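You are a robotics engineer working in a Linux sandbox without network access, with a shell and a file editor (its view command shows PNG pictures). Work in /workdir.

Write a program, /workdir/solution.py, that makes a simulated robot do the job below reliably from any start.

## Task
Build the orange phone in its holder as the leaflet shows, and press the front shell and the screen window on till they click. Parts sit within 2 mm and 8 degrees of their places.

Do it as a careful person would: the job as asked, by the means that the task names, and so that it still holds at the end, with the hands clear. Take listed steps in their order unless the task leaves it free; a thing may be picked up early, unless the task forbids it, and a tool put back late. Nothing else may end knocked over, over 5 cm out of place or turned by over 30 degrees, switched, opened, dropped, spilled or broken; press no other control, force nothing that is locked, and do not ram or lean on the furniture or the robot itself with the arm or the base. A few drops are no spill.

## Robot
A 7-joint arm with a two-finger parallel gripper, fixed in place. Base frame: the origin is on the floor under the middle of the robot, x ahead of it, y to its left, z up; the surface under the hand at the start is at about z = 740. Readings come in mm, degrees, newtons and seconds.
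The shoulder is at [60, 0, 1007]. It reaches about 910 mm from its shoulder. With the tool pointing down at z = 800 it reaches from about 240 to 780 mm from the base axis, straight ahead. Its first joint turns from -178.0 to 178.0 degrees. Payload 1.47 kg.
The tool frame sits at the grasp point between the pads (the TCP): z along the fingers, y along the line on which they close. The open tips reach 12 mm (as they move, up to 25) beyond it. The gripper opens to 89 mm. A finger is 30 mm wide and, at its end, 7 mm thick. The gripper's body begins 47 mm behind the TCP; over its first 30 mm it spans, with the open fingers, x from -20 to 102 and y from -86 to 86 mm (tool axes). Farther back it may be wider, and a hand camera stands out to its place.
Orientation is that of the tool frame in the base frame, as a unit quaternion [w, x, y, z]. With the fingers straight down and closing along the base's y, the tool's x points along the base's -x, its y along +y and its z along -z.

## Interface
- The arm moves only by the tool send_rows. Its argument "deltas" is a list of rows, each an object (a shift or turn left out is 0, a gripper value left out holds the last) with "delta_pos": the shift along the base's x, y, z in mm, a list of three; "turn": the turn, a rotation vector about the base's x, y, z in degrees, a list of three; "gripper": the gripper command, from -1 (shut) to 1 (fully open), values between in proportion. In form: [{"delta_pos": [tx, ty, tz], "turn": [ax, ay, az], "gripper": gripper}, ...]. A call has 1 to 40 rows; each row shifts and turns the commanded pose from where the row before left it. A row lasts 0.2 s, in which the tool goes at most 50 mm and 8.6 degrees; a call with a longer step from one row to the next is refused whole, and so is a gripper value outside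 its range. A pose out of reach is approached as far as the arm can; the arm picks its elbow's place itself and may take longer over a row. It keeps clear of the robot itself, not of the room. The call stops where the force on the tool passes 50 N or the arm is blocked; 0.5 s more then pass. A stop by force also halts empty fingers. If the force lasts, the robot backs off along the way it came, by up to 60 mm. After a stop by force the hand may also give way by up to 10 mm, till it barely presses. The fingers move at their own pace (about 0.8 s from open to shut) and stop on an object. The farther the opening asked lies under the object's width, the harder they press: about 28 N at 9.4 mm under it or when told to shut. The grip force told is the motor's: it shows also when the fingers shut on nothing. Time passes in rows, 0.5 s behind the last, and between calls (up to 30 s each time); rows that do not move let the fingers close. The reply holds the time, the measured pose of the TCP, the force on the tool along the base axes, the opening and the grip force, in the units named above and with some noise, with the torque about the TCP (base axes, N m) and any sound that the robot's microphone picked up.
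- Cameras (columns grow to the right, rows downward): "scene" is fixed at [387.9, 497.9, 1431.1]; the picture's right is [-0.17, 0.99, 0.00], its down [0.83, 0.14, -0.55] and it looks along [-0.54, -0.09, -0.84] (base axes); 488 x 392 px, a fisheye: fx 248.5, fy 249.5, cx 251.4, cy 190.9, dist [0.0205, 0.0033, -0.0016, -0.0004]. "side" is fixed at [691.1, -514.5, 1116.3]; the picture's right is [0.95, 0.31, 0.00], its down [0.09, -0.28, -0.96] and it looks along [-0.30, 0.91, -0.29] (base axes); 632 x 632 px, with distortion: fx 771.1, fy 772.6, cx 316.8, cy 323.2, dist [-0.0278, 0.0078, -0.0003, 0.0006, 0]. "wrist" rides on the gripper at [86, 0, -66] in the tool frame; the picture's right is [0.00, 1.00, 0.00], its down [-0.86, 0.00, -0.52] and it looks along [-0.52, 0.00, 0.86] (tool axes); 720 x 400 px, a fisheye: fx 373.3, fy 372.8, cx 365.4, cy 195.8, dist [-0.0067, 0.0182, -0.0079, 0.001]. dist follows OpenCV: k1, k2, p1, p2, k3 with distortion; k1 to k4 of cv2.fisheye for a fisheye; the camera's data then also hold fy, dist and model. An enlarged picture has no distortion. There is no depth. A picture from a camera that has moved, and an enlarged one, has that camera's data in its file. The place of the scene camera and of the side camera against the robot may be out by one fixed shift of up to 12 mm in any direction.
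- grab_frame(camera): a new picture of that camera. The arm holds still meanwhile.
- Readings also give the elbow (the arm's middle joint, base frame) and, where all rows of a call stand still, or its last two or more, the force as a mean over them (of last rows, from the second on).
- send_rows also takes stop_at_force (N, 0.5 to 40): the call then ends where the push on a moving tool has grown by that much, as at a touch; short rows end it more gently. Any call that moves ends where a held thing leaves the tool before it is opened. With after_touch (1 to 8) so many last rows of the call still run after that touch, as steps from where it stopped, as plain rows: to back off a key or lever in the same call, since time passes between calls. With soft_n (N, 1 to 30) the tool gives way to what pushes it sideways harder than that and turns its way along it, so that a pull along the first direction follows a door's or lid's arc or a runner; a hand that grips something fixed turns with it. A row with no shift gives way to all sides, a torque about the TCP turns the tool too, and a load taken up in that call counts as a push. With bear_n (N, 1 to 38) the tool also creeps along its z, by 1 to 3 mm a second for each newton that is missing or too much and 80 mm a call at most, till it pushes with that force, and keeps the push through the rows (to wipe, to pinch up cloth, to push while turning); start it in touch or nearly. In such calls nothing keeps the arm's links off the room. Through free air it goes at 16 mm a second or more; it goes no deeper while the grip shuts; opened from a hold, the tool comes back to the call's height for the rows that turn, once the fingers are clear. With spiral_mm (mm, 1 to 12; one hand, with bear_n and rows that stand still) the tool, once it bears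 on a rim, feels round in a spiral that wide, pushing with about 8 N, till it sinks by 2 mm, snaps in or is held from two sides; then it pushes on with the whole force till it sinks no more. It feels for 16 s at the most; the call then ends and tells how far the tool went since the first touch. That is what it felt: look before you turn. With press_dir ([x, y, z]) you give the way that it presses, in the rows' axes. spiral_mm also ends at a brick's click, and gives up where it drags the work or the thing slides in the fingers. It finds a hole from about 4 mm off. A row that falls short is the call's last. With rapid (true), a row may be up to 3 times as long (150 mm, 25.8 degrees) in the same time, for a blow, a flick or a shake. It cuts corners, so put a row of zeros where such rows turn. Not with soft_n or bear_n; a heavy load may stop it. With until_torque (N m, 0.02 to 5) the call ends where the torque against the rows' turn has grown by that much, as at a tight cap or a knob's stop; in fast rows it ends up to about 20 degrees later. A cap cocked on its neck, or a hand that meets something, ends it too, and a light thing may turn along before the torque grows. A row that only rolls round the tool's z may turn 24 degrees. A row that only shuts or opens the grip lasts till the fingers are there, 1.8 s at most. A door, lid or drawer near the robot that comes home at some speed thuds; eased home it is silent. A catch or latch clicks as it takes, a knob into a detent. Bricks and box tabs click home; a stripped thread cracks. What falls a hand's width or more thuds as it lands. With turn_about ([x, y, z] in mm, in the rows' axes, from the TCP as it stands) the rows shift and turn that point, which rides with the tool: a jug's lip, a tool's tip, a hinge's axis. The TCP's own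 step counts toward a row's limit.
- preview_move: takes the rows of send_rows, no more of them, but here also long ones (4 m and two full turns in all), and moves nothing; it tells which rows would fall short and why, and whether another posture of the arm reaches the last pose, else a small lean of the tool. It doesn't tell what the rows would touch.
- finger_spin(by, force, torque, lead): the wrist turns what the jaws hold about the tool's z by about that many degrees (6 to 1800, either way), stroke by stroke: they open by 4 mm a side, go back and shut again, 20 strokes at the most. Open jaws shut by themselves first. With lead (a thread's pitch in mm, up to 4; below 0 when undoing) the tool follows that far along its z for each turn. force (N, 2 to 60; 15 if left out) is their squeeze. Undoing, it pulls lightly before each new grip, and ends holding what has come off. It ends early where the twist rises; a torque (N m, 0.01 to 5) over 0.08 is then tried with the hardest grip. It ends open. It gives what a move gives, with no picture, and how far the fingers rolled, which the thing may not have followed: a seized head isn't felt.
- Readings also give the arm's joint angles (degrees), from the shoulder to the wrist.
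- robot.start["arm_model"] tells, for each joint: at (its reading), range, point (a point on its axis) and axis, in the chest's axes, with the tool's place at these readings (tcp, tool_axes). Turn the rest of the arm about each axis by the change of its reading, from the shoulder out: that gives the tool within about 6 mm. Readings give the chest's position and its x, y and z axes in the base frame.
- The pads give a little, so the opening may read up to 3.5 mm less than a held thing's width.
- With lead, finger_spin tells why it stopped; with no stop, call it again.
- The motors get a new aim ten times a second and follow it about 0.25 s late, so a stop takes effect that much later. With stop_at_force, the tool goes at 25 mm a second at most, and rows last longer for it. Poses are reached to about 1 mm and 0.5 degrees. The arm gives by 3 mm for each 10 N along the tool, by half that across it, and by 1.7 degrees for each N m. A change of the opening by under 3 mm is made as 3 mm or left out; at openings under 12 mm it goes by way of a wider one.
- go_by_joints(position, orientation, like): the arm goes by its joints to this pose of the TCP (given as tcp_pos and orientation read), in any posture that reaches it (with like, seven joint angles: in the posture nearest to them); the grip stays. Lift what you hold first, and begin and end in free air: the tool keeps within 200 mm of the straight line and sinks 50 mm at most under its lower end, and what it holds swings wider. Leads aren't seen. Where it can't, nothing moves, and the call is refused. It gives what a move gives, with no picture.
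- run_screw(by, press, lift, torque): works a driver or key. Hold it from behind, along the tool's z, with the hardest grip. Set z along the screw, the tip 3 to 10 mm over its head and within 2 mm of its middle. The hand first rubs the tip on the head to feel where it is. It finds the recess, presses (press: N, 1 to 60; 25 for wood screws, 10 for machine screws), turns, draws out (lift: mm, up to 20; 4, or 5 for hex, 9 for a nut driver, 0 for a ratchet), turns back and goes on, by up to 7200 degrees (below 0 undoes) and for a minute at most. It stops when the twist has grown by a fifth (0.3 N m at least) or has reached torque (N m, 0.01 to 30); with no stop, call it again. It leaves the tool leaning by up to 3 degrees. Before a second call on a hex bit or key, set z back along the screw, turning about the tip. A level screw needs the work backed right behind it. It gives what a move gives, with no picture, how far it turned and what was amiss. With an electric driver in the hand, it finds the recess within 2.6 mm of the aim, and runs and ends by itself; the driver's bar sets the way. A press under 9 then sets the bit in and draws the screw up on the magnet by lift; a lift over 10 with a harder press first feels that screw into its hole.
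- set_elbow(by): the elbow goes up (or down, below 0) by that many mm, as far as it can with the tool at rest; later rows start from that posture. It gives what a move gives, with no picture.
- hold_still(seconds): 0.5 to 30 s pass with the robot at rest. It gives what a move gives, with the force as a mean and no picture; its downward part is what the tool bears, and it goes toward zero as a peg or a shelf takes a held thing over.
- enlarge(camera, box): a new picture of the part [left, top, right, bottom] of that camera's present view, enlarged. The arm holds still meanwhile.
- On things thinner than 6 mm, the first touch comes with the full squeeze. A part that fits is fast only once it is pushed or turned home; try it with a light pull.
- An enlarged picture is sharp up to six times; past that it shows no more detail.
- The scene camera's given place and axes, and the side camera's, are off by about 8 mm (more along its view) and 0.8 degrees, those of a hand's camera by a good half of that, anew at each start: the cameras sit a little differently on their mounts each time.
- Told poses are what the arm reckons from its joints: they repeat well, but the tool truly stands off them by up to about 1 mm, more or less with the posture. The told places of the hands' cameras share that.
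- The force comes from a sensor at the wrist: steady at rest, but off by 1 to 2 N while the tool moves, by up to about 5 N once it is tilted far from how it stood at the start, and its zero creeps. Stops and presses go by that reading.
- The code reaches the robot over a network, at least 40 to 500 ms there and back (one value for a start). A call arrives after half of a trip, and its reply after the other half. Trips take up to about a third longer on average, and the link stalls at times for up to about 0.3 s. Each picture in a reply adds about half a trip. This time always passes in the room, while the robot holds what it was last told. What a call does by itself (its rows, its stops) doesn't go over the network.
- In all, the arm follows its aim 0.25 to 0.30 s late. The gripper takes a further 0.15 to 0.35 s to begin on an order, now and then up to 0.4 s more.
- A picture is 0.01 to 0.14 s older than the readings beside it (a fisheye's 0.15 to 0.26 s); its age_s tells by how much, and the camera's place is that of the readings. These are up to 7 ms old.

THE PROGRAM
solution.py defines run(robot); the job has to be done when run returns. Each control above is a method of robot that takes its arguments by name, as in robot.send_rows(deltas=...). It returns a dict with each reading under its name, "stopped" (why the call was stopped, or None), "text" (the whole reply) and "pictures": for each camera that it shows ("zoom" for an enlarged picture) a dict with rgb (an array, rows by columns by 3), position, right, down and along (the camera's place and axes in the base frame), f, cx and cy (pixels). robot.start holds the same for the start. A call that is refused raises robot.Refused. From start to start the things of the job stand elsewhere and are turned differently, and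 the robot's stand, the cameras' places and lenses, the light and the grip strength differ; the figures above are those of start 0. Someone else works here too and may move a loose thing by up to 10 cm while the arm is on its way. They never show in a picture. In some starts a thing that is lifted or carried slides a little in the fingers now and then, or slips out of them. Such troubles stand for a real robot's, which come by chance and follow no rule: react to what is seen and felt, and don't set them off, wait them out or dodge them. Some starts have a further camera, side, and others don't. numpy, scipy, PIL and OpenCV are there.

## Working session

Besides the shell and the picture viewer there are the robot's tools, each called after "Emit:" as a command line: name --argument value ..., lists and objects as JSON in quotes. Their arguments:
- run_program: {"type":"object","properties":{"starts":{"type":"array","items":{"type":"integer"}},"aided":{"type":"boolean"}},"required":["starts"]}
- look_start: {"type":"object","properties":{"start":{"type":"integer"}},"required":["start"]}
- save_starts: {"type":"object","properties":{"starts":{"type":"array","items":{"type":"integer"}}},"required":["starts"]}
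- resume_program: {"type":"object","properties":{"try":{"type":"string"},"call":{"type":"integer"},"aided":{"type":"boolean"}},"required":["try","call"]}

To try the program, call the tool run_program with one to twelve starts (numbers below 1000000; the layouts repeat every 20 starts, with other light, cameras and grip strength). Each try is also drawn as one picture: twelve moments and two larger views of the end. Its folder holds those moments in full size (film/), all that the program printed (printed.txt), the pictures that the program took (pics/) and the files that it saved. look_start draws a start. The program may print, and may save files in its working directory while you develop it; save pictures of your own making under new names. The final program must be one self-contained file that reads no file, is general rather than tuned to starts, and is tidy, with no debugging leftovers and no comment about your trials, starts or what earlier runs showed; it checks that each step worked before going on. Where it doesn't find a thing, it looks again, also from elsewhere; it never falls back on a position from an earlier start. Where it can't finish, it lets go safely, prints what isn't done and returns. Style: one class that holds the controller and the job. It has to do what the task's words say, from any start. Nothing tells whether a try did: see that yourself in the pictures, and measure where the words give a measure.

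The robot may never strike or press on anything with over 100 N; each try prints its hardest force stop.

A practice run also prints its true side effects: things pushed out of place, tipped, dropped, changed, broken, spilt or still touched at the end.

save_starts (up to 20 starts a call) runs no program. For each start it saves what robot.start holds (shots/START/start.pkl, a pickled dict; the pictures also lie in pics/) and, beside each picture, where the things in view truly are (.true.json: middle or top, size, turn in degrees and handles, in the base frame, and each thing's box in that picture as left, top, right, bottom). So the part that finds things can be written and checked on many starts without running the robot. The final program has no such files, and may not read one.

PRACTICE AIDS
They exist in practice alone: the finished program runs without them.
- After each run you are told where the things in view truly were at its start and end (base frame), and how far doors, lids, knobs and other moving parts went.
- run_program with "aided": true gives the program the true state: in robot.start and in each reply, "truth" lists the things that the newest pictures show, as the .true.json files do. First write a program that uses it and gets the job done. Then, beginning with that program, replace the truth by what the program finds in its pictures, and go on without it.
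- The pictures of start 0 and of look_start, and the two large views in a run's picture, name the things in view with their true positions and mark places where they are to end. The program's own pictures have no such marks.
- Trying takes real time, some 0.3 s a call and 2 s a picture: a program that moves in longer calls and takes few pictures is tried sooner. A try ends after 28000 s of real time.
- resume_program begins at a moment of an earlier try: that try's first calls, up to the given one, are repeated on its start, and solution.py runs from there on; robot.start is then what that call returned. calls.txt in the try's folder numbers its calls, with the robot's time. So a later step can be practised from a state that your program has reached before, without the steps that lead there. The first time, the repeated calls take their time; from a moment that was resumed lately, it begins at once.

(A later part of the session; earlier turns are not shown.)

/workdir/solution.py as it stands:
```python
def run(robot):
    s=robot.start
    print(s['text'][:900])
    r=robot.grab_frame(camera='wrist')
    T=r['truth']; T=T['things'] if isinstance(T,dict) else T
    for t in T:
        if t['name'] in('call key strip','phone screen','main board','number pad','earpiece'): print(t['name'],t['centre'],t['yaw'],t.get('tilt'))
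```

```bash
cd /workdir && cp src/final_059.py solution.py && wc -l solution.py src/*.py && cat src/mkf.sh src/mk.sh && cat src/a_head.py
```

```text
  1693 solution.py
   689 src/a_head.py
   308 src/b_core.py
   692 src/c_job.py
    85 src/e1.py
     8 src/e10.py
    29 src/e2.py
    88 src/e3.py
    21 src/e4.py
    46 src/e5.py
    57 src/e6.py
    55 src/e7.py
    38 src/e8.py
   129 src/e9.py
     3 src/ed.py
  1639 src/final_041.py
  1656 src/final_042.py
  1660 src/final_045.py
  1693 src/final_059.py
    23 src/t_all.py
     9 src/t_bench.py
    29 src/t_body.py
    13 src/t_drag.py
    35 src/t_ends.py
    12 src/t_grip.py
    10 src/t_grip2.py
    24 src/t_groove.py
    18 src/t_hand.py
    23 src/t_hand2.py
    13 src/t_holder.py
    29 src/t_ik.py
     7 src/t_kn.py
    18 src/t_lay.py
     7 src/t_lay2.py
    18 src/t_look.py
    22 src/t_near.py
    27 src/t_plan.py
    16 src/t_rel.py
    10 src/t_sing.py
    22 src/t_spot.py
     6 src/t_sv.py
    12 src/t_sw.py
    19 src/t_sweep.py
    16 src/t_track.py
    24 src/t_turned.py
    10 src/z_collect.py
   130 src/z_dev.py
    19 src/z_near.py
    18 src/z_obl.py
    31 src/z_rel.py
    17 src/z_shove.py
    17 src/z_touch.py
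    21 src/z_turn.py
 11314 total
#!/bin/bash
cd /workdir/src; { cat a_head.py b_core.py c_job.py; printf '\n\ndef run(robot):\n    PhoneBuilder(robot).build()\n'; } > ../solution.py; python -m py_compile ../solution.py; wc ../solution.py
#!/bin/bash
cd /workdir/src; { cat a_head.py b_core.py c_job.py z_dev.py; echo "$1"; } > ../solution.py; python -m py_compile ../solution.py
"""Builds the orange phone in its holder, part by part as the leaflet shows.

Lengths are in mm and angles in degrees. Poses are 4 x 4 matrices. Every part has its origin in the
middle of its underside, with y toward the earpiece end of the phone and z up.
"""
import re
from functools import lru_cache
from itertools import islice, product

import cv2
import numpy as np
from scipy.ndimage import gaussian_filter1d, median_filter
from scipy.optimize import least_squares, linprog
from scipy.spatial.transform import Rotation

SHOULDER = (60, 0, 1007)
TABLE = 740.0
MAT_TOP, HOLDER_TOP, POST_TOP = TABLE + 6, TABLE + 10, TABLE + 13

MAT, WOOD, ORANGE, GREEN = (70, 110, 150), (110, 80, 55), (200, 105, 55), (60, 110, 70)
BLACK, KEY, GREY, SILVER, GOLD = (50, 50, 50), (85, 85, 85), (140, 140, 135), (205, 200, 190), (215, 175, 80)

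# Cues: how the colour changes from just outside an outline to just inside it.
LIGHTER, DARKER = (.33, .33, .33), (-.33, -.33, -.33)
WARMER, COOLER, REDDER = (.5, 0, -.5), (-.5, 0, .5), (1, 0, 0)
LESS_BLUE, MORE_GREEN, GREENER, PALER, ANY = (0, 0, -1), (0, 1, 0), (-.6, .5, -.6), (.4, 0, .6), (0, 0, 0)


def face(x, y, width, length, height, colour, cue, foot=None, corner=.6, wheel=False):
    """A patch of a part as seen from above; a length of 0 makes it a disc, and a wheel is a disc on its rim.

    Its outline shows at `height`, and at `foot` on the side that faces the camera. Without a cue
    the outline is not measured.
    """
    return dict(x=x, y=y, width=width, length=length, height=height, colour=colour, cue=cue,
                foot=height if foot is None else foot, corner=corner, wheel=wheel)


HOUSING_POCKETS = {
    'cell': (0, -14, 38, 56), 'motor': (16, 27, 8, 16), 'ringer': (-12, 28, 20, 0),
    'earphone connector': (-19, 47.5, 8, 13), 'camera': (2, 47, 10, 10),
    'left diode': (-11, 60, 9, 9), 'right diode': (11, 60, 9, 9),
    'mouthpiece': (11, -60.3, 8, 0), 'charging connector': (-7, -60.3, 13, 8), 'aerial': (0, -49, 44, 8)}
BOARD_POCKETS = {'earpiece': (0, 58.5, 15, 7), 'screen': (0, 24, 44, 56),
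                 'number pad': (0, -43.5, 44, 37), 'call keys': (0, -14.5, 44, 16)}
HOLDER_STOPS = ([(x, y, 7.92, 19.9) for x in (-33.3, 33.3) for y in (-48, 48)]
                + [(0, y, 29.9, 7.92) for y in (-72.3, 72.3)])
CONTACTS = [face(x, y, 6.05, 0, 1.1, SILVER, LIGHTER) for x in (-14, 0, 14) for y in (-56.5, -47.85, -39.2, -30.55, -14.5)]
DIODE = [face(0, 0, 9, 9, 4.1, SILVER, ANY, corner=.9), face(0, 0, 6.5, 0, 4.6, GOLD, LESS_BLUE, 4.2)]

FACES = {
    'holder': [face(0, 0, 82, 160, 0, SILVER, None)]
    + [face(*stop, 3.3, BLACK, DARKER, 0, 1) for stop in HOLDER_STOPS],
    'housing': [face(0, 0, 58, 136, 6, ORANGE, WARMER, 0, 6), face(0, 0, 54.4, 132.4, 4, GREY, COOLER, 6, 10)]
    + [face(x, y, w + .7, l and l + .7, 4, ORANGE, LESS_BLUE, corner=.8) for x, y, w, l in HOUSING_POCKETS.values()]
    + [face(x, y, 8, 9, 8.4, ORANGE, None) for x in (-22.5, 22.5) for y in (-62, 62)],
    'cell': [face(0, 0, 37.7, 55.7, 6, SILVER, REDDER, 0, .9), face(0, 19.7, 38, 16.6, 6, (55, 90, 165), None),
             face(0, 18.5, 27, 5.5, 6, (150, 165, 200), None), face(0, -17, 24, 8, 6, GREY, None)]
    + [face(0, y, 27, 3.6, 6, GREY, None) for y in (3.7, -2.4)]
    + [face(x, 26.3, 3, 3, 6, GOLD, WARMER, corner=.4) for x in (-12, -7, -2)],
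    'motor': [face(0, 0, 8, 16, 5.5, (50, 95, 165), (-1, 0, .3), 0, .9), face(0, 0, 5, 7, 5.9, SILVER, REDDER, corner=.4)],
    'ringer': [face(0, 0, 20, 0, 3.6, BLACK, LESS_BLUE, 0), face(0, 0, 15.1, 0, 5.8, SILVER, LIGHTER)],
    'earphone connector': [face(0, 0, 8, 13, 5.5, (75, 145, 85), (0, .5, -.5), 0, .9),
                           face(0, 0, 2, 9, 5.9, GOLD, REDDER, corner=.4)],
    'camera': [face(0, 0, 10, 10, 5.5, BLACK, LESS_BLUE, 0, .9), face(0, 0, 7, 7, 5.9, GOLD, REDDER, corner=.4)],
    'left diode': DIODE,
    'right diode': DIODE,
    'mouthpiece': [face(0, 0, 8, 0, 5.7, (175, 60, 55), WARMER, 0), face(0, 0, 4.5, 0, 5.9, GOLD, MORE_GREEN)],
    'charging connector': [face(0, 0, 12.7, 7.7, 5.5, SILVER, REDDER, 0, .9)]
    + [face(x, 0, 1.35, 3.1, 5.9, BLACK, DARKER, corner=.3) for x in (-3.15, 3.15)],
    'aerial': [face(0, 0, 44, 8, 5.5, (205, 160, 60), WARMER, 0, .9)]
    + [face(0, y, 36.2, 1.3, 5.9, ORANGE, (.3, -1, 0), corner=.3) for y in (-2, 2)],
    'board': [face(0, 0, 50, 127, 3, GREEN, GREENER, 0, 3)]
    + [face(x, y, w + .7, l + .7, 3, GREEN, ANY, corner=1.5) for x, y, w, l in BOARD_POCKETS.values()]
    + CONTACTS + [face(x, 60, 3.25, 0, 3, BLACK, ANY) for x in (-21.5, 21.5)],
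    'contacts': [face(0, 0, 50, 127, 3, GREEN, None)] + CONTACTS,
    'earpiece': [face(0, 0, 15, 7, 3.6, GREY, REDDER, 0, .9), face(0, 0, 11, 3.6, 3.8, BLACK, DARKER, corner=.4)],
    'screen': [face(0, 0, 43.25, 55.3, 4, SILVER, REDDER), face(0, 0, 40.75, 51.6, 4, BLACK, DARKER)],
    'number pad': [face(0, 0, 44, 37, 2.1, GREY, REDDER, 0, 1.5), face(0, 0, 41.45, 34.4, 7.4, KEY, DARKER, 2.4, 2.5)]
    + [face(x, y, 2.5, 4, 7.4, SILVER, None) for x in (-14, 0, 14) for y in (-13, -4.3, 4.3, 13)]
    + [face(x, 0, .7, 34.6, 7.4, BLACK, DARKER, corner=.35) for x in (-7.05, 7.05)]
    + [face(0, y, 41.6, .7, 7.4, BLACK, DARKER, corner=.35) for y in (-8.8, 0, 8.8)],
    'call keys': [face(0, 0, 44, 16, 2.1, GREY, REDDER, 0, 1.5), face(0, 0, 41.45, 13.4, 7.4, KEY, DARKER, 2.4, 2.5),
                  face(-2.1, 0, 4.3, 0, 7.4, SILVER, LIGHTER), face(-2.1, 0, 2.6, 0, 7.4, KEY, DARKER),
                  face(2.3, 0, 3.4, 4.2, 7.4, GREY, None), face(-14, 0, 9, 2.6, 7.4, (85, 140, 95), None),
                  face(14, 0, 9, 2.6, 7.4, (160, 90, 85), None)]
    + [face(x, 0, .7, 11, 7.4, BLACK, DARKER, corner=.35) for x in (-7.05, 7.05)],
    'shell': [face(0, 0, 57.8, 135.8, 9.9, BLACK, LESS_BLUE, 0, 7), face(0, 24, 53, 59.4, 11.05, ORANGE, WARMER, 9.9, 3),
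              face(0, 24, 48, 56.8, 9.9, BLACK, COOLER, 11.05, 1.5)]
    + [face(0, y, w, l, 9.9, MAT, None) for y, w, l in ((-43.5, 42.8, 35.85), (-14.5, 42.8, 14.9), (24, 39.85, 49.85))]
    + [face(0, y, 12, .7, 9.9, SILVER, LIGHTER, corner=.3) for y in (58, 59.6, 61.2)],
    'window': [face(0, 0, 46.8, 55.9, 1, (115, 128, 145), PALER, 0)],
}


def size_of(faces):
    height = 6 if faces is DIODE else round(max(f['height'] for f in faces))
    return faces[0]['width'], faces[0]['length'] or faces[0]['width'], height


def tumbled(name):
    """The looks of a stray part on any ground: top up and, if it is small, on its back, a side or an end.

    A plain face has its longer side along x.
    """
    body, *marks = FACES[name]
    looks = {(name, 'top'): [body if body['cue'] is PALER else {**body, 'cue': ANY}, *marks]}
    long, short = sorted(size_of(FACES[name])[:2], reverse=True)
    thick = max(f['height'] for f in FACES[name]) - .2
    if short < 30:
        sides = {'back': (long, short * bool(body['length']), thick), 'side': (long, thick, short)}
        if short < long < 20:
            sides['end'] = short, thick, long
        looks.update({(name, side): [face(0, 0, *size, body['colour'], ANY, 0, .9)] for side, size in sides.items()})
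    return looks


LOOKS = {name: tumbled(name) for name in FACES}
LOOKS['ringer']['ringer', 'side'] = [face(0, 0, 20, 5.8, 20, BLACK, None), face(0, .8, 20, 4.2, 10, BLACK, ANY, wheel=True),
                                     face(0, -2, 12.5, 1.4, 16, SILVER, REDDER, corner=.5)]
FACES.update({look: faces for looks in LOOKS.values() for look, faces in looks.items()})
SIZES = {name: size_of(faces) for name, faces in FACES.items()}

# Solid blocks (x, y, width, length, bottom, top) of the things that aren't simply a box.
BLOCKS = {
    'holder': [(0, 0, 82, 160, -10, 0)] + [(*stop, 0, 3.3) for stop in HOLDER_STOPS],
    'housing': [(0, 0, 58, 136, 0, 4)]
    + [block for s in (-1, 1) for block in (
        (28.1 * s, 0, 1.8, 136, 0, 6), (0, 67.1 * s, 58, 1.8, 0, 6), (22.5 * s, 62, 8, 9, 0, 8.4),
        (22.5 * s, -62, 8, 9, 0, 8.4), (21.5 * s, 60, 2.4, 2.4, 0, 13), (26 * s, -60, 1.6, 6, 0, 12))],
    'number pad': [(0, 0, 44, 37, 0, 2.4), (0, 0, 41.45, 34.4, 0, 7.4)],
    'call keys': [(0, 0, 44, 16, 0, 2.4), (0, 0, 41.45, 13.4, 0, 7.4)],
    'shell': [(0, y, 58, length, 0, 9.9) for y, length in ((-64.7, 6.6), (-23.8, 3.6), (-4, 6.1), (58.45, 19.1))]
    + [block for s in (-1, 1) for block in ((25.2 * s, 0, 7.6, 136, 0, 9.9), (20.7 * s, 24, 1.6, 50, 0, 9.9),
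                                            (25.25 * s, 24, 2.5, 59.4, 0, 11.05), (0, 24 + 29.05 * s, 53, 1.3, 0, 11.05))],
}

# The leaflet's steps: what each part goes on, where it sits there, and the height of the edge it has to pass.
STEPS = {
    'housing': ('holder', (0, 0, 0), 3.3),
    **{name: ('housing', (*HOUSING_POCKETS[name][:2], 2), 4) for name in HOUSING_POCKETS},
    'board': ('housing', (0, 0, 8.4), 13),
    **{name: ('board', (*BOARD_POCKETS[name][:2], 1.1), 3) for name in BOARD_POCKETS},
    'shell': ('housing', (0, 0, 6), 13),
    'window': ('shell', (0, 24, 9.9), 13.05),
}

# How to hold a part: the hand's yaws against it and its leans in order of choice, the height of the fingertips on
# the part, and the top and width of what they pinch. A leaning hand holds by the fingers' lower corners, which
# keeps the fingers off the neighbours.
ACROSS, ALONG, STEEP, SHALLOW = (0, 180), (-90, 90), (25, 30, 35, 20), (10, 15, 20, 25, 30)
GRIPS = {
    'housing': (ACROSS, SHALLOW, 1.5, 6, 58),
    'cell': (ACROSS, (15, 20, 25, 30, 35), 3.4, 6, 38),
    'motor': (ACROSS, STEEP, 3.4, 5.7, 8),
    'ringer': ((-38,), (*STEEP, 39), 1.4, 3.6, 20),
    'earphone connector': (ACROSS, (30, 35, 25), 3.3, 5.7, 8),
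    'camera': (ACROSS, STEEP, 2.4, 5.7, 10),
    'left diode': (ALONG, (30, 25, 35), 1.9, 4.2, 9),
    'right diode': (ALONG, (30, 25, 35), 1.9, 4.2, 9),
    'mouthpiece': (ALONG, STEEP, 2.4, 5.7, 8),
    'charging connector': (ALONG, STEEP, 3.3, 5.7, 8),
    'aerial': (ACROSS, STEEP, 3.3, 5.7, 44),
    'board': (ACROSS, SHALLOW, -1.5, 3, 50),
    'earpiece': (ACROSS, STEEP, 1.4, 3.7, 15),
    'screen': (ACROSS, SHALLOW, 1.5, 4, 44),
    'number pad': (ACROSS, (15, 20, 25, 10), 3.6, 7.4, 41.6),
    'call keys': (ACROSS, (20, 25, 15), 3.6, 7.4, 41.6),
    'shell': (ACROSS, SHALLOW, 3, 9.9, 58),
    'window': (ACROSS, (0,), -2, 1, 46.8),
}

# These go in inner edge first, as the outer finger has to stay above the housing's rim.
TIPPED = {'left diode': 6.5, 'right diode': 6.5, 'mouthpiece': -6.5}

# Beside these, the fingertips have to be above the housing's rim before they open.
WIDE = ('cell', 'aerial')

# A part that is to be rolled onto its next face is taken at this lean.
ROLL_LEAN = 58

# How far the fingertips have to get below the top of a stray part for a sure grip.
FIRM_BITE = 2.3
CHART_GRAIN = .7

# How far the parts that carry others can shift and turn in their seats.
PLAY = {'housing': (.45, .4), 'board': (1.1, .8), 'shell': (.6, .4)}

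# In the housing, the board's contacts are the only marks on it that can't be taken for other edges.
MARKS = {'board': 'contacts'}

# Where a fingertip feels whether a part is down, if not in the middle of its top.
FEEL_AT = {'housing': (0, 0, 2), 'board': (0, 4, 1.1), 'number pad': (0, 0, 7.4), 'call keys': (0, 0, 7.4),
           'shell': (0, 9.3, 11.05)}
CLICKING = ('shell', 'window')
UNPROPPED = ('housing', 'shell')
COVERED = {'board': 'housing', 'shell': 'board'}
FELT_FLAT = ('screen', 'number pad', 'call keys', *CLICKING)
TURNS = (0, 180, 30, -30, 60, 90, -60, -90, 120, -120, 150, -150)
ATTEMPTS = 6

# How far each joint is to stay from the ends of its range. The first and the fourth keep the arm off its own base.
JOINT_MARGINS = np.array([19, 5, 5, 12, 5, 5, 8])

# Places in the holder's frame from above which the mats on its two sides are in view.
LOOKOUTS = [(-165, -110), (-165, 20), (165, 20), (165, -110)]
SPARE_LOOKOUTS = [(240, -40), (90, -40), (-90, -40), (-240, -40)]

# The leaflet stands behind the holder and leans back, and other people's things stand beyond the left mat.
# These corners of the hand have to stay clear of them.
LEAFLET_FOOT, LEAFLET_SLOPE, MATS_END, MATS_FRONT, CLUTTER_HEIGHT = 135, .36, -290, -150, 55
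HAND = [(x, s * y, z) for x, y, z in ((102, 30, -47), (102, 30, -77), (20, 86, -47), (-58, 35, -84), (-55, 55, -230))
        for s in (-1, 1)]


def pose(shift=(0, 0, 0), turn=(0, 0, 0)):
    matrix = np.eye(4)
    matrix[:3, :3] = Rotation.from_rotvec(turn, degrees=True).as_matrix()
    matrix[:3, 3] = shift
    return matrix


def shifted(matrix, shift):
    return pose(shift) @ matrix


def raised(matrix, height):
    return shifted(matrix, (0, 0, max(0, height - matrix[2, 3])))


def apply(matrix, points):
    return np.asarray(points, float) @ matrix[:3, :3].T + matrix[:3, 3]


def inverse(matrix):
    return np.linalg.inv(matrix)


def turn_of(matrix):
    return Rotation.from_matrix(matrix[:3, :3]).as_rotvec(degrees=True)


def yaw_of(matrix):
    return np.degrees(np.arctan2(matrix[1, 0], matrix[0, 0]))


def bearing_of(matrix):
    return np.degrees(np.arctan2(matrix[1, 3], matrix[0, 3] - SHOULDER[0]))


def distance(one, other):
    """How far apart two poses are, seen from above."""
    return np.linalg.norm(one[:2, 3] - other[:2, 3])


def attitude(yaw, lean):
    """Fingers down and leaning toward the camera's side, which at a yaw of 0 is +y."""
    down = np.eye(4)
    down[:3, :3] = [[0, 1, 0], [1, 0, 0], [0, 0, -1]]
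    return pose(turn=(0, 0, yaw)) @ pose(turn=(lean, 0, 0)) @ down


def lookout(bearing):
    """A tool pose high above the table, with the camera looking down."""
< truncated lines 324-486 >
... `yaws` widen the first search; `solids` may hide the part.
    """
    view, outline, eye = prepared(view, name), outline_of(name), view['camera'][:3, 3]
    near = ((apply(inverse(guess), eye)[:2] - outline[:, :2]) * outline[:, 2:4]).sum(1) > 0
    points = np.c_[outline[:, :2], np.where(near, outline[:, 5], outline[:, 4])]
    placed = apply(guess, points)
    seen = in_picture(view, project(view, placed), 8) & ~hidden(placed, eye, solids)
    seen &= ~hidden(placed, eye, [(guess, BLOCKS.get(name, []))], -.3)
    if seen.sum() < 12:
        return guess, 0.
    points, normals, cues = points[seen], np.c_[outline[seen, 2:4], np.zeros(seen.sum())], outline[seen, 6:9]
    pixel = np.linalg.norm(placed[seen] - eye, axis=1).mean() / view['focal'][0]
    grain = max(.3, 1.5 * pixel, span / 20)
    change = np.zeros(6)
    if span:
        soft = cv2.GaussianBlur(view['image'], (0, 0), max(.7, .5 * grain / pixel))
        ticks = np.arange(-round(span / grain), round(span / grain) + 1) * grain
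        shifts = np.array([(x, y, 0) for x in ticks for y in ticks])
        few, best = slice(None, None, 1 + len(points) // 160), -np.inf
        for yaw in yaws:
            inside, outside = (sample(soft, project(view, apply(guess, apply(
                pose(turn=(0, 0, yaw)), points[few] + side * normals[few]) + shifts[:, None])))
                for side in (-grain, grain))
            score = np.tanh(contrast(inside - outside, cues[few]) / 30).mean(1) - np.hypot(*shifts.T[:2]) / span / 30
            if score.max() > best:
                best, change = score.max(), np.r_[shifts[score.argmax()], 0, 0, yaw]

    def moved(by):
        return guess @ pose(by[:3], by[3:])

    stiffness = np.diag(1 / np.square(slack))
    for reach in np.maximum(np.array([2.5, 1.5, .8, .8]) * grain / pixel, 2):
        edges, across, strength = find_edges(view, moved(change), points, normals, cues, reach)

        def misses(by):
            return ((project(view, apply(moved(by), points)) - edges) * across).sum(1)

        slope = np.array([misses(change + 1e-3 * axis) - misses(change) for axis in np.eye(6)]).T * 1e3
        for _ in range(5):
            miss = misses(change)
            weight = np.tanh(np.maximum(strength, 0) / 4) ** 2 / (1 + (miss / max(.5, reach / 5)) ** 2)
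            weighted = slope.T * weight
            change -= np.linalg.solve(weighted @ slope + stiffness, weighted @ miss + stiffness @ change)
    found = (abs(misses(change)) < max(1., .15 / pixel)) * np.tanh(np.maximum(strength, 0) / 3)
    inner = outline[seen, 9] > 0
    if inner.any() and not inner.all():
        # A part has to show its marks, and against the mat its outer outline too.
        around = sample(view['image'], project(view, apply(moved(change), points + 3 * normals))[None, ~inner])
        if name != 'holder' and is_mat(around).mean() > .5:
            return moved(change), min(found.mean(), 2 * found[inner].mean(), 2 * found[~inner].mean())
        if is_small(name):
            return moved(change), min(found.mean(), 2 * found[inner].mean())
    return moved(change), found.mean()


def freedom(name, across, up, yaw, tilt=0):
    """The slack of a fit. A round part has no yaw to measure."""
    return np.maximum([across, across, up, tilt, tilt, yaw * (not is_round(name))], .01)


def fit_loosely(view, name, guess, solids, span, yaws):
    """Fits a part at the guessed height and tilt, or at others if that fits clearly better."""
    where, found = fit(view, name, guess, freedom(name, 5, 0, 5), solids, span, yaws)
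    raised, found_raised = fit(view, name, where, freedom(name, 5, 5, 5), solids, 1.5)
    if found_raised > found + .1:
        where, found = raised, found_raised
    tilted, found_tilted = fit(view, name, where, freedom(name, 5, 5, 5, 8), solids, 2)
    return (tilted, found_tilted) if found_tilted > found + .15 else (where, found)


def fit_holder(view, guess, span):
    """Fits the holder while the camera's place on the hand, and so its distance from the holder, is in doubt."""
    ray = guess[:3, 3] - view['camera'][:3, 3]
    fits = []
    for farther in (0, -6, 6, -12, 12, -18, 18, -24, 24):
        where = shifted(guess, farther * ray / np.linalg.norm(ray))
        for reach, yaws in ((span, (-3, -1.5, 0, 1.5, 3)), (2, (0,))):
            where, found = fit(view, 'holder', where, (10, 10, 10, 2, 2, 3), view['fingers'], reach, yaws)
        fits.append((where, found))
        if found > .95:
            break
    return max(fits, key=lambda item: item[1])


def crossing(eyes, points):
    """The point nearest to all the lines of sight from these eyes through these points."""
    rays = np.subtract(points, eyes)
    rays /= np.linalg.norm(rays, axis=1, keepdims=True)
    across = np.eye(3) - rays[:, :, None] * rays[:, None]
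    return np.linalg.solve(across.sum(0), np.einsum('nij,nj->i', across, eyes))


def tints(image):
    """Two hues and a faint brightness, all zero on the mat, so that shadows and gloss count little."""
    def raw(colours):
        red, green, blue = np.moveaxis(np.float32(colours), -1, 0)
        total = red + green + blue
        return np.stack([(red - blue) / (total + 30), (green - (red + blue) / 2) / (total + 30), .1 * np.log(total + 30)], -1)

    return raw(image) - raw(MAT)


def ground_point(eye, direction, height):
    return eye + direction * (height - eye[2]) / direction[2]


def spot(view, name, yaws, height):
    """Places in a picture that look like the part lying at that height, as (likeness, pose), best first."""
    grain = .7 if max(SIZES[name]) < 25 else 1.4
    template = template_of(name, grain)
    eye, top = view['camera'][:3, 3], height + np.median([f['height'] for f in FACES[name]])
    middle = ground_point(eye, view['camera'][:3, 2], top)
    ticks = np.arange(-view['field'], view['field'], grain)
    grid = np.stack([*np.meshgrid(ticks, ticks), np.zeros((len(ticks),) * 2)], -1)
    corner = np.array(template.shape[1::-1]) // 2
    found = []
    for yaw in yaws:
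        plane = pose(middle, (0, 0, yaw))
        pixels = project(view, apply(plane, grid))
        plan = sample(view['image'], pixels) * view['balance']
        plan[~in_picture(view, pixels, 0)] = MAT
        pattern = cv2.matchTemplate(plan[..., 0], template[..., 0], cv2.TM_CCOEFF_NORMED)
        unlike = cv2.matchTemplate(tints(plan), tints(template), cv2.TM_SQDIFF) / np.square(tints(template)).sum()
        likeness = .45 * pattern + .55 * (1 - unlike)
        for _ in range(3):
            _, best, _, at = cv2.minMaxLoc(likeness)
            found.append((best, plane @ pose((*ticks[at + corner], height - top))))
            cv2.circle(likeness, at, int(corner.min()), -1, -1)
    return sorted(found, key=lambda item: -item[0])


def arrivals(before, after, name, known):
    """Points at which something like the part has turned up between two pictures from one place, likeliest first.

    `known` holds the corners of the things that are known to have come or gone.
    """
    eye, grain, near = after['camera'][:3, 3], .5, np.ones((5, 5))
    ticks = np.arange(-after['field'], after['field'], grain)
    grid = np.stack([*np.meshgrid(ticks, ticks), np.zeros((len(ticks),) * 2)], -1)
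    grid += ground_point(eye, after['camera'][:3, 2], HOLDER_TOP)
    plans, shown = [], True
    for view in (before, after):
        pixels = project(view, grid)
        plans.append(cv2.GaussianBlur(sample(view['image'], pixels) * after['balance'], (0, 0), .8))
        shown &= in_picture(view, pixels, 2)
    old, new = np.log(np.float32(plans) + 25)
    # The arm's shadow changes broad areas.
    window = int(2.5 * min(SIZES[name][:2]) + 24) // 4
    shade = median_filter((new - old)[4::8, 4::8], (window, window, 1))
    new -= cv2.resize(shade, new.shape[:2])
    # What the earlier picture shows a millimetre away doesn't count as a change.
    change = np.linalg.norm(new - np.clip(new, cv2.erode(old, near), cv2.dilate(old, near)), axis=-1) * shown
    changed = (change > .13).astype(np.uint8)
    for corners in known:
        spots = np.array([ground_point(eye, corner - eye, HOLDER_TOP) for corner in corners]) - grid[0, 0]
        hull = cv2.convexHull(np.int32(spots[:, :2] / grain))
        cv2.polylines(cv2.fillConvexPoly(changed, hull, 0), [hull], True, 0, 7)
    changed = cv2.morphologyEx(changed, cv2.MORPH_OPEN, np.ones((3, 3)))
    count, labels = cv2.connectedComponents(cv2.morphologyEx(changed, cv2.MORPH_CLOSE, near))
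    palette, area, found = tints([f['colour'] for f in FACES[name]]), np.prod(SIZES[name][:2]) / grain ** 2, []
    for blob in (labels == label for label in range(1, count)):
        unlike = np.linalg.norm(tints(plans[1][blob])[:, None] - palette, axis=-1).min(1)
        weight = change[blob] * np.exp(-(unlike / .16) ** 2)
        point = np.average(grid[blob], 0, weight + 1e-3)
        if blob.sum() < 5 * area and weight.sum() > area / 100 and not hidden(point[None], eye, after['fingers'], 3)[0]:
            found.append((weight.sum() / max(area, blob.sum()), point))
    return [point for score, point in sorted(found, key=lambda item: -item[0]) if score > .04]


def stands_out(view, look, where):
    """The share of a look's outer outline that has the part's one colour inside and another outside."""
    outline = outline_of(look)
    outline = outline[outline[:, 9] == 0]
    inside, outside = (np.log(sample(view['image'], project(view, apply(where, np.c_[
        outline[:, :2] + side * outline[:, 2:4], outline[:, 4]]))[None])[0] * view['balance'] + 25) for side in (-.7, 1.2))
    colour = np.median(inside, axis=0)
    off = colour - np.log(np.add(FACES[look][0]['colour'], 25))
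    likeness = np.clip(2.5 - abs(off.mean()) / .35 - np.linalg.norm(off - off.mean()) / .25, 0, 1)
    return likeness * np.mean(np.linalg.norm(outside - colour, axis=1) > .06 + 1.5 * np.linalg.norm(inside - colour, axis=1))


def askew(view, look, guess):
    """Poses round a guess at which a part's outlines match a picture: level ones near by, then any."""
    view, outline, eye = prepared(view, look), outline_of(look), view['camera'][:3, 3]
    outline = outline[::1 + len(outline) // 130]
    points, normals = outline[:, [0, 1, 4]], outline[:, 2:5] * (1, 1, 0)
    grain = max(SIZES[look]) ** .6 / 10
    soft = cv2.GaussianBlur(view['image'], (0, 0), .6 * grain * view['focal'][0] / np.linalg.norm(guess[:3, 3] - eye))
    shifts = np.array([(x, y, 0) for x in range(-15, 16) for y in range(-15, 16)]) * 1.2 * grain
    offsets = (project(view, guess[:3, 3] + shifts) - project(view, guess[:3, 3]))[:, None]
    steepest, matches, plain = np.degrees(np.arctan2(25, SIZES[look][1::-1])), [], []
    for share, way in [(0, 0)] + [(share, np.radians(way)) for share in (.3, .65, 1) for way in range(0, 360, 45)]:
        tilt = share * steepest * (np.cos(way), np.sin(way))
        for yaw in range(-40, 41, 4):
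            where = guess @ pose(turn=(0, 0, yaw)) @ pose(turn=(*tilt, 0))
            inside, outside = (sample(soft, project(view, apply(where, points + side * normals)) + offsets)
                               for side in (-grain, grain))
            score = np.tanh(contrast(inside - outside, outline[:, 6:9]) / 15).mean(1)
            matches.append((score.max(), shifted(where, shifts[score.argmax()])))
            if not share:
                score -= np.hypot(*shifts.T[:2]) / grain / 60
                plain.append((score.max(), shifted(where, shifts[score.argmax()])))
    return [where for found, count in ((plain, 2), (matches, 6))
            for _, where in sorted(found, key=lambda match: -match[0])[:count]]


def fit_askew(view, look, guess, solids):
    """Fits a long part that may lie turned, and tilted against something."""
    def refined(where):
        for _ in range(3):
            where, found = fit(view, look, where, freedom(look, 5, 5, 5, 8), solids, 2.5, (-2, 0, 2))
        return where, found

    best = max(map(refined, askew(view, look, guess)), key=lambda item: item[1])
    for rise, pitch, roll in [*np.diag([6, 6, 8]), *np.diag([-6, -6, -8]), (6, 6, 0), (6, -6, 0), (-6, 6, 0), (-6, -6, 0)]:
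        if .35 < best[1] < .85:
            best = max(best, refined(shifted(best[0], (0, 0, rise)) @ pose(turn=(pitch, roll, 0))), key=lambda item: item[1])
    return best


def keypad_end(view, where):
    """How clearly the bars round the shell's keypad show in the shell's own colour, with the shell at this pose."""
    sides, bars = (apply(where, [(x, y, 9.9) for x in (-25, 25) for y in ys])
                   for ys in ([*range(-17, -8), *range(56, 62)], range(-62, -26)))
    own, colours = (np.log(sample(view['image'], project(view, points)[None])[0] + 25.) for points in (sides, bars))
    seen = in_picture(view, project(view, bars), 2) & ~hidden(bars, view['camera'][:3, 3], view['fingers'])
    return np.maximum(.2 - np.linalg.norm(colours - np.median(own, axis=0), axis=1), -.2) @ seen


def right_way_round(view, name, where):
    """Turns a pose end for end if need be, for the two parts whose outlines hardly tell their ends apart."""
    if name == 'shell':
        return max(where, where @ pose((0, 48, 0), (0, 0, 180)), key=lambda way: keypad_end(view, way))
    if name == 'call keys':
        # The lettering is green on the left and red on the right.
        lettering = [[(side * x, y, 7.4) for x in np.linspace(10, 18, 25) for y in (-1, 0, 1)] for side in (-1, 1)]
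        left, right = sample(view['image'], project(view, apply(where, lettering))).mean(1) @ (1, -1, 0)
        return where @ pose(turn=(0, 0, 180 * (left > right)))
    return where


def recognise(view, name, guess, solids, span):
    """Tries all the looks of a stray part near a guessed pose. Returns the best as (score, look, pose)."""
    if not is_small(name):
        where, found = fit_askew(view, (name, 'top'), guess, solids)
        turned = right_way_round(view, name, where)
        if distance(where, turned) > 1:
            where, found = fit_askew(view, (name, 'top'), turned, solids)
        return found, (name, 'top'), where
    fits = []
    for look in LOOKS[name]:
        width, length, _ = SIZES[look]
        widest = 180 if look == ('ringer', 'side') else 45 if width == length else 90
        yaws = [0] if is_round(look) else np.arange(-widest, widest, min(7.5, 120 / max(width, length)))
        where, found = fit(view, look, guess, freedom(look, 5, 1, 90), solids, span, yaws)
        if look[1] == 'top' and width >= 20 and found < .8:
            tilted, found_tilted = fit_askew(view, look, guess, solids)
            if found_tilted > max(.6, found + .1):
                where, found = tilted, found_tilted
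        marked = (look[1] == 'top') * np.clip(4 * found - 1.5, 0, 1)
        fits.append(((found + stands_out(view, look, where)) / 2 + .3 * marked, look, where))
    score, look, where = max(fits, key=lambda item: item[0])
    return score, look, right_way_round(view, name, where) if look[1] == 'top' else where
```

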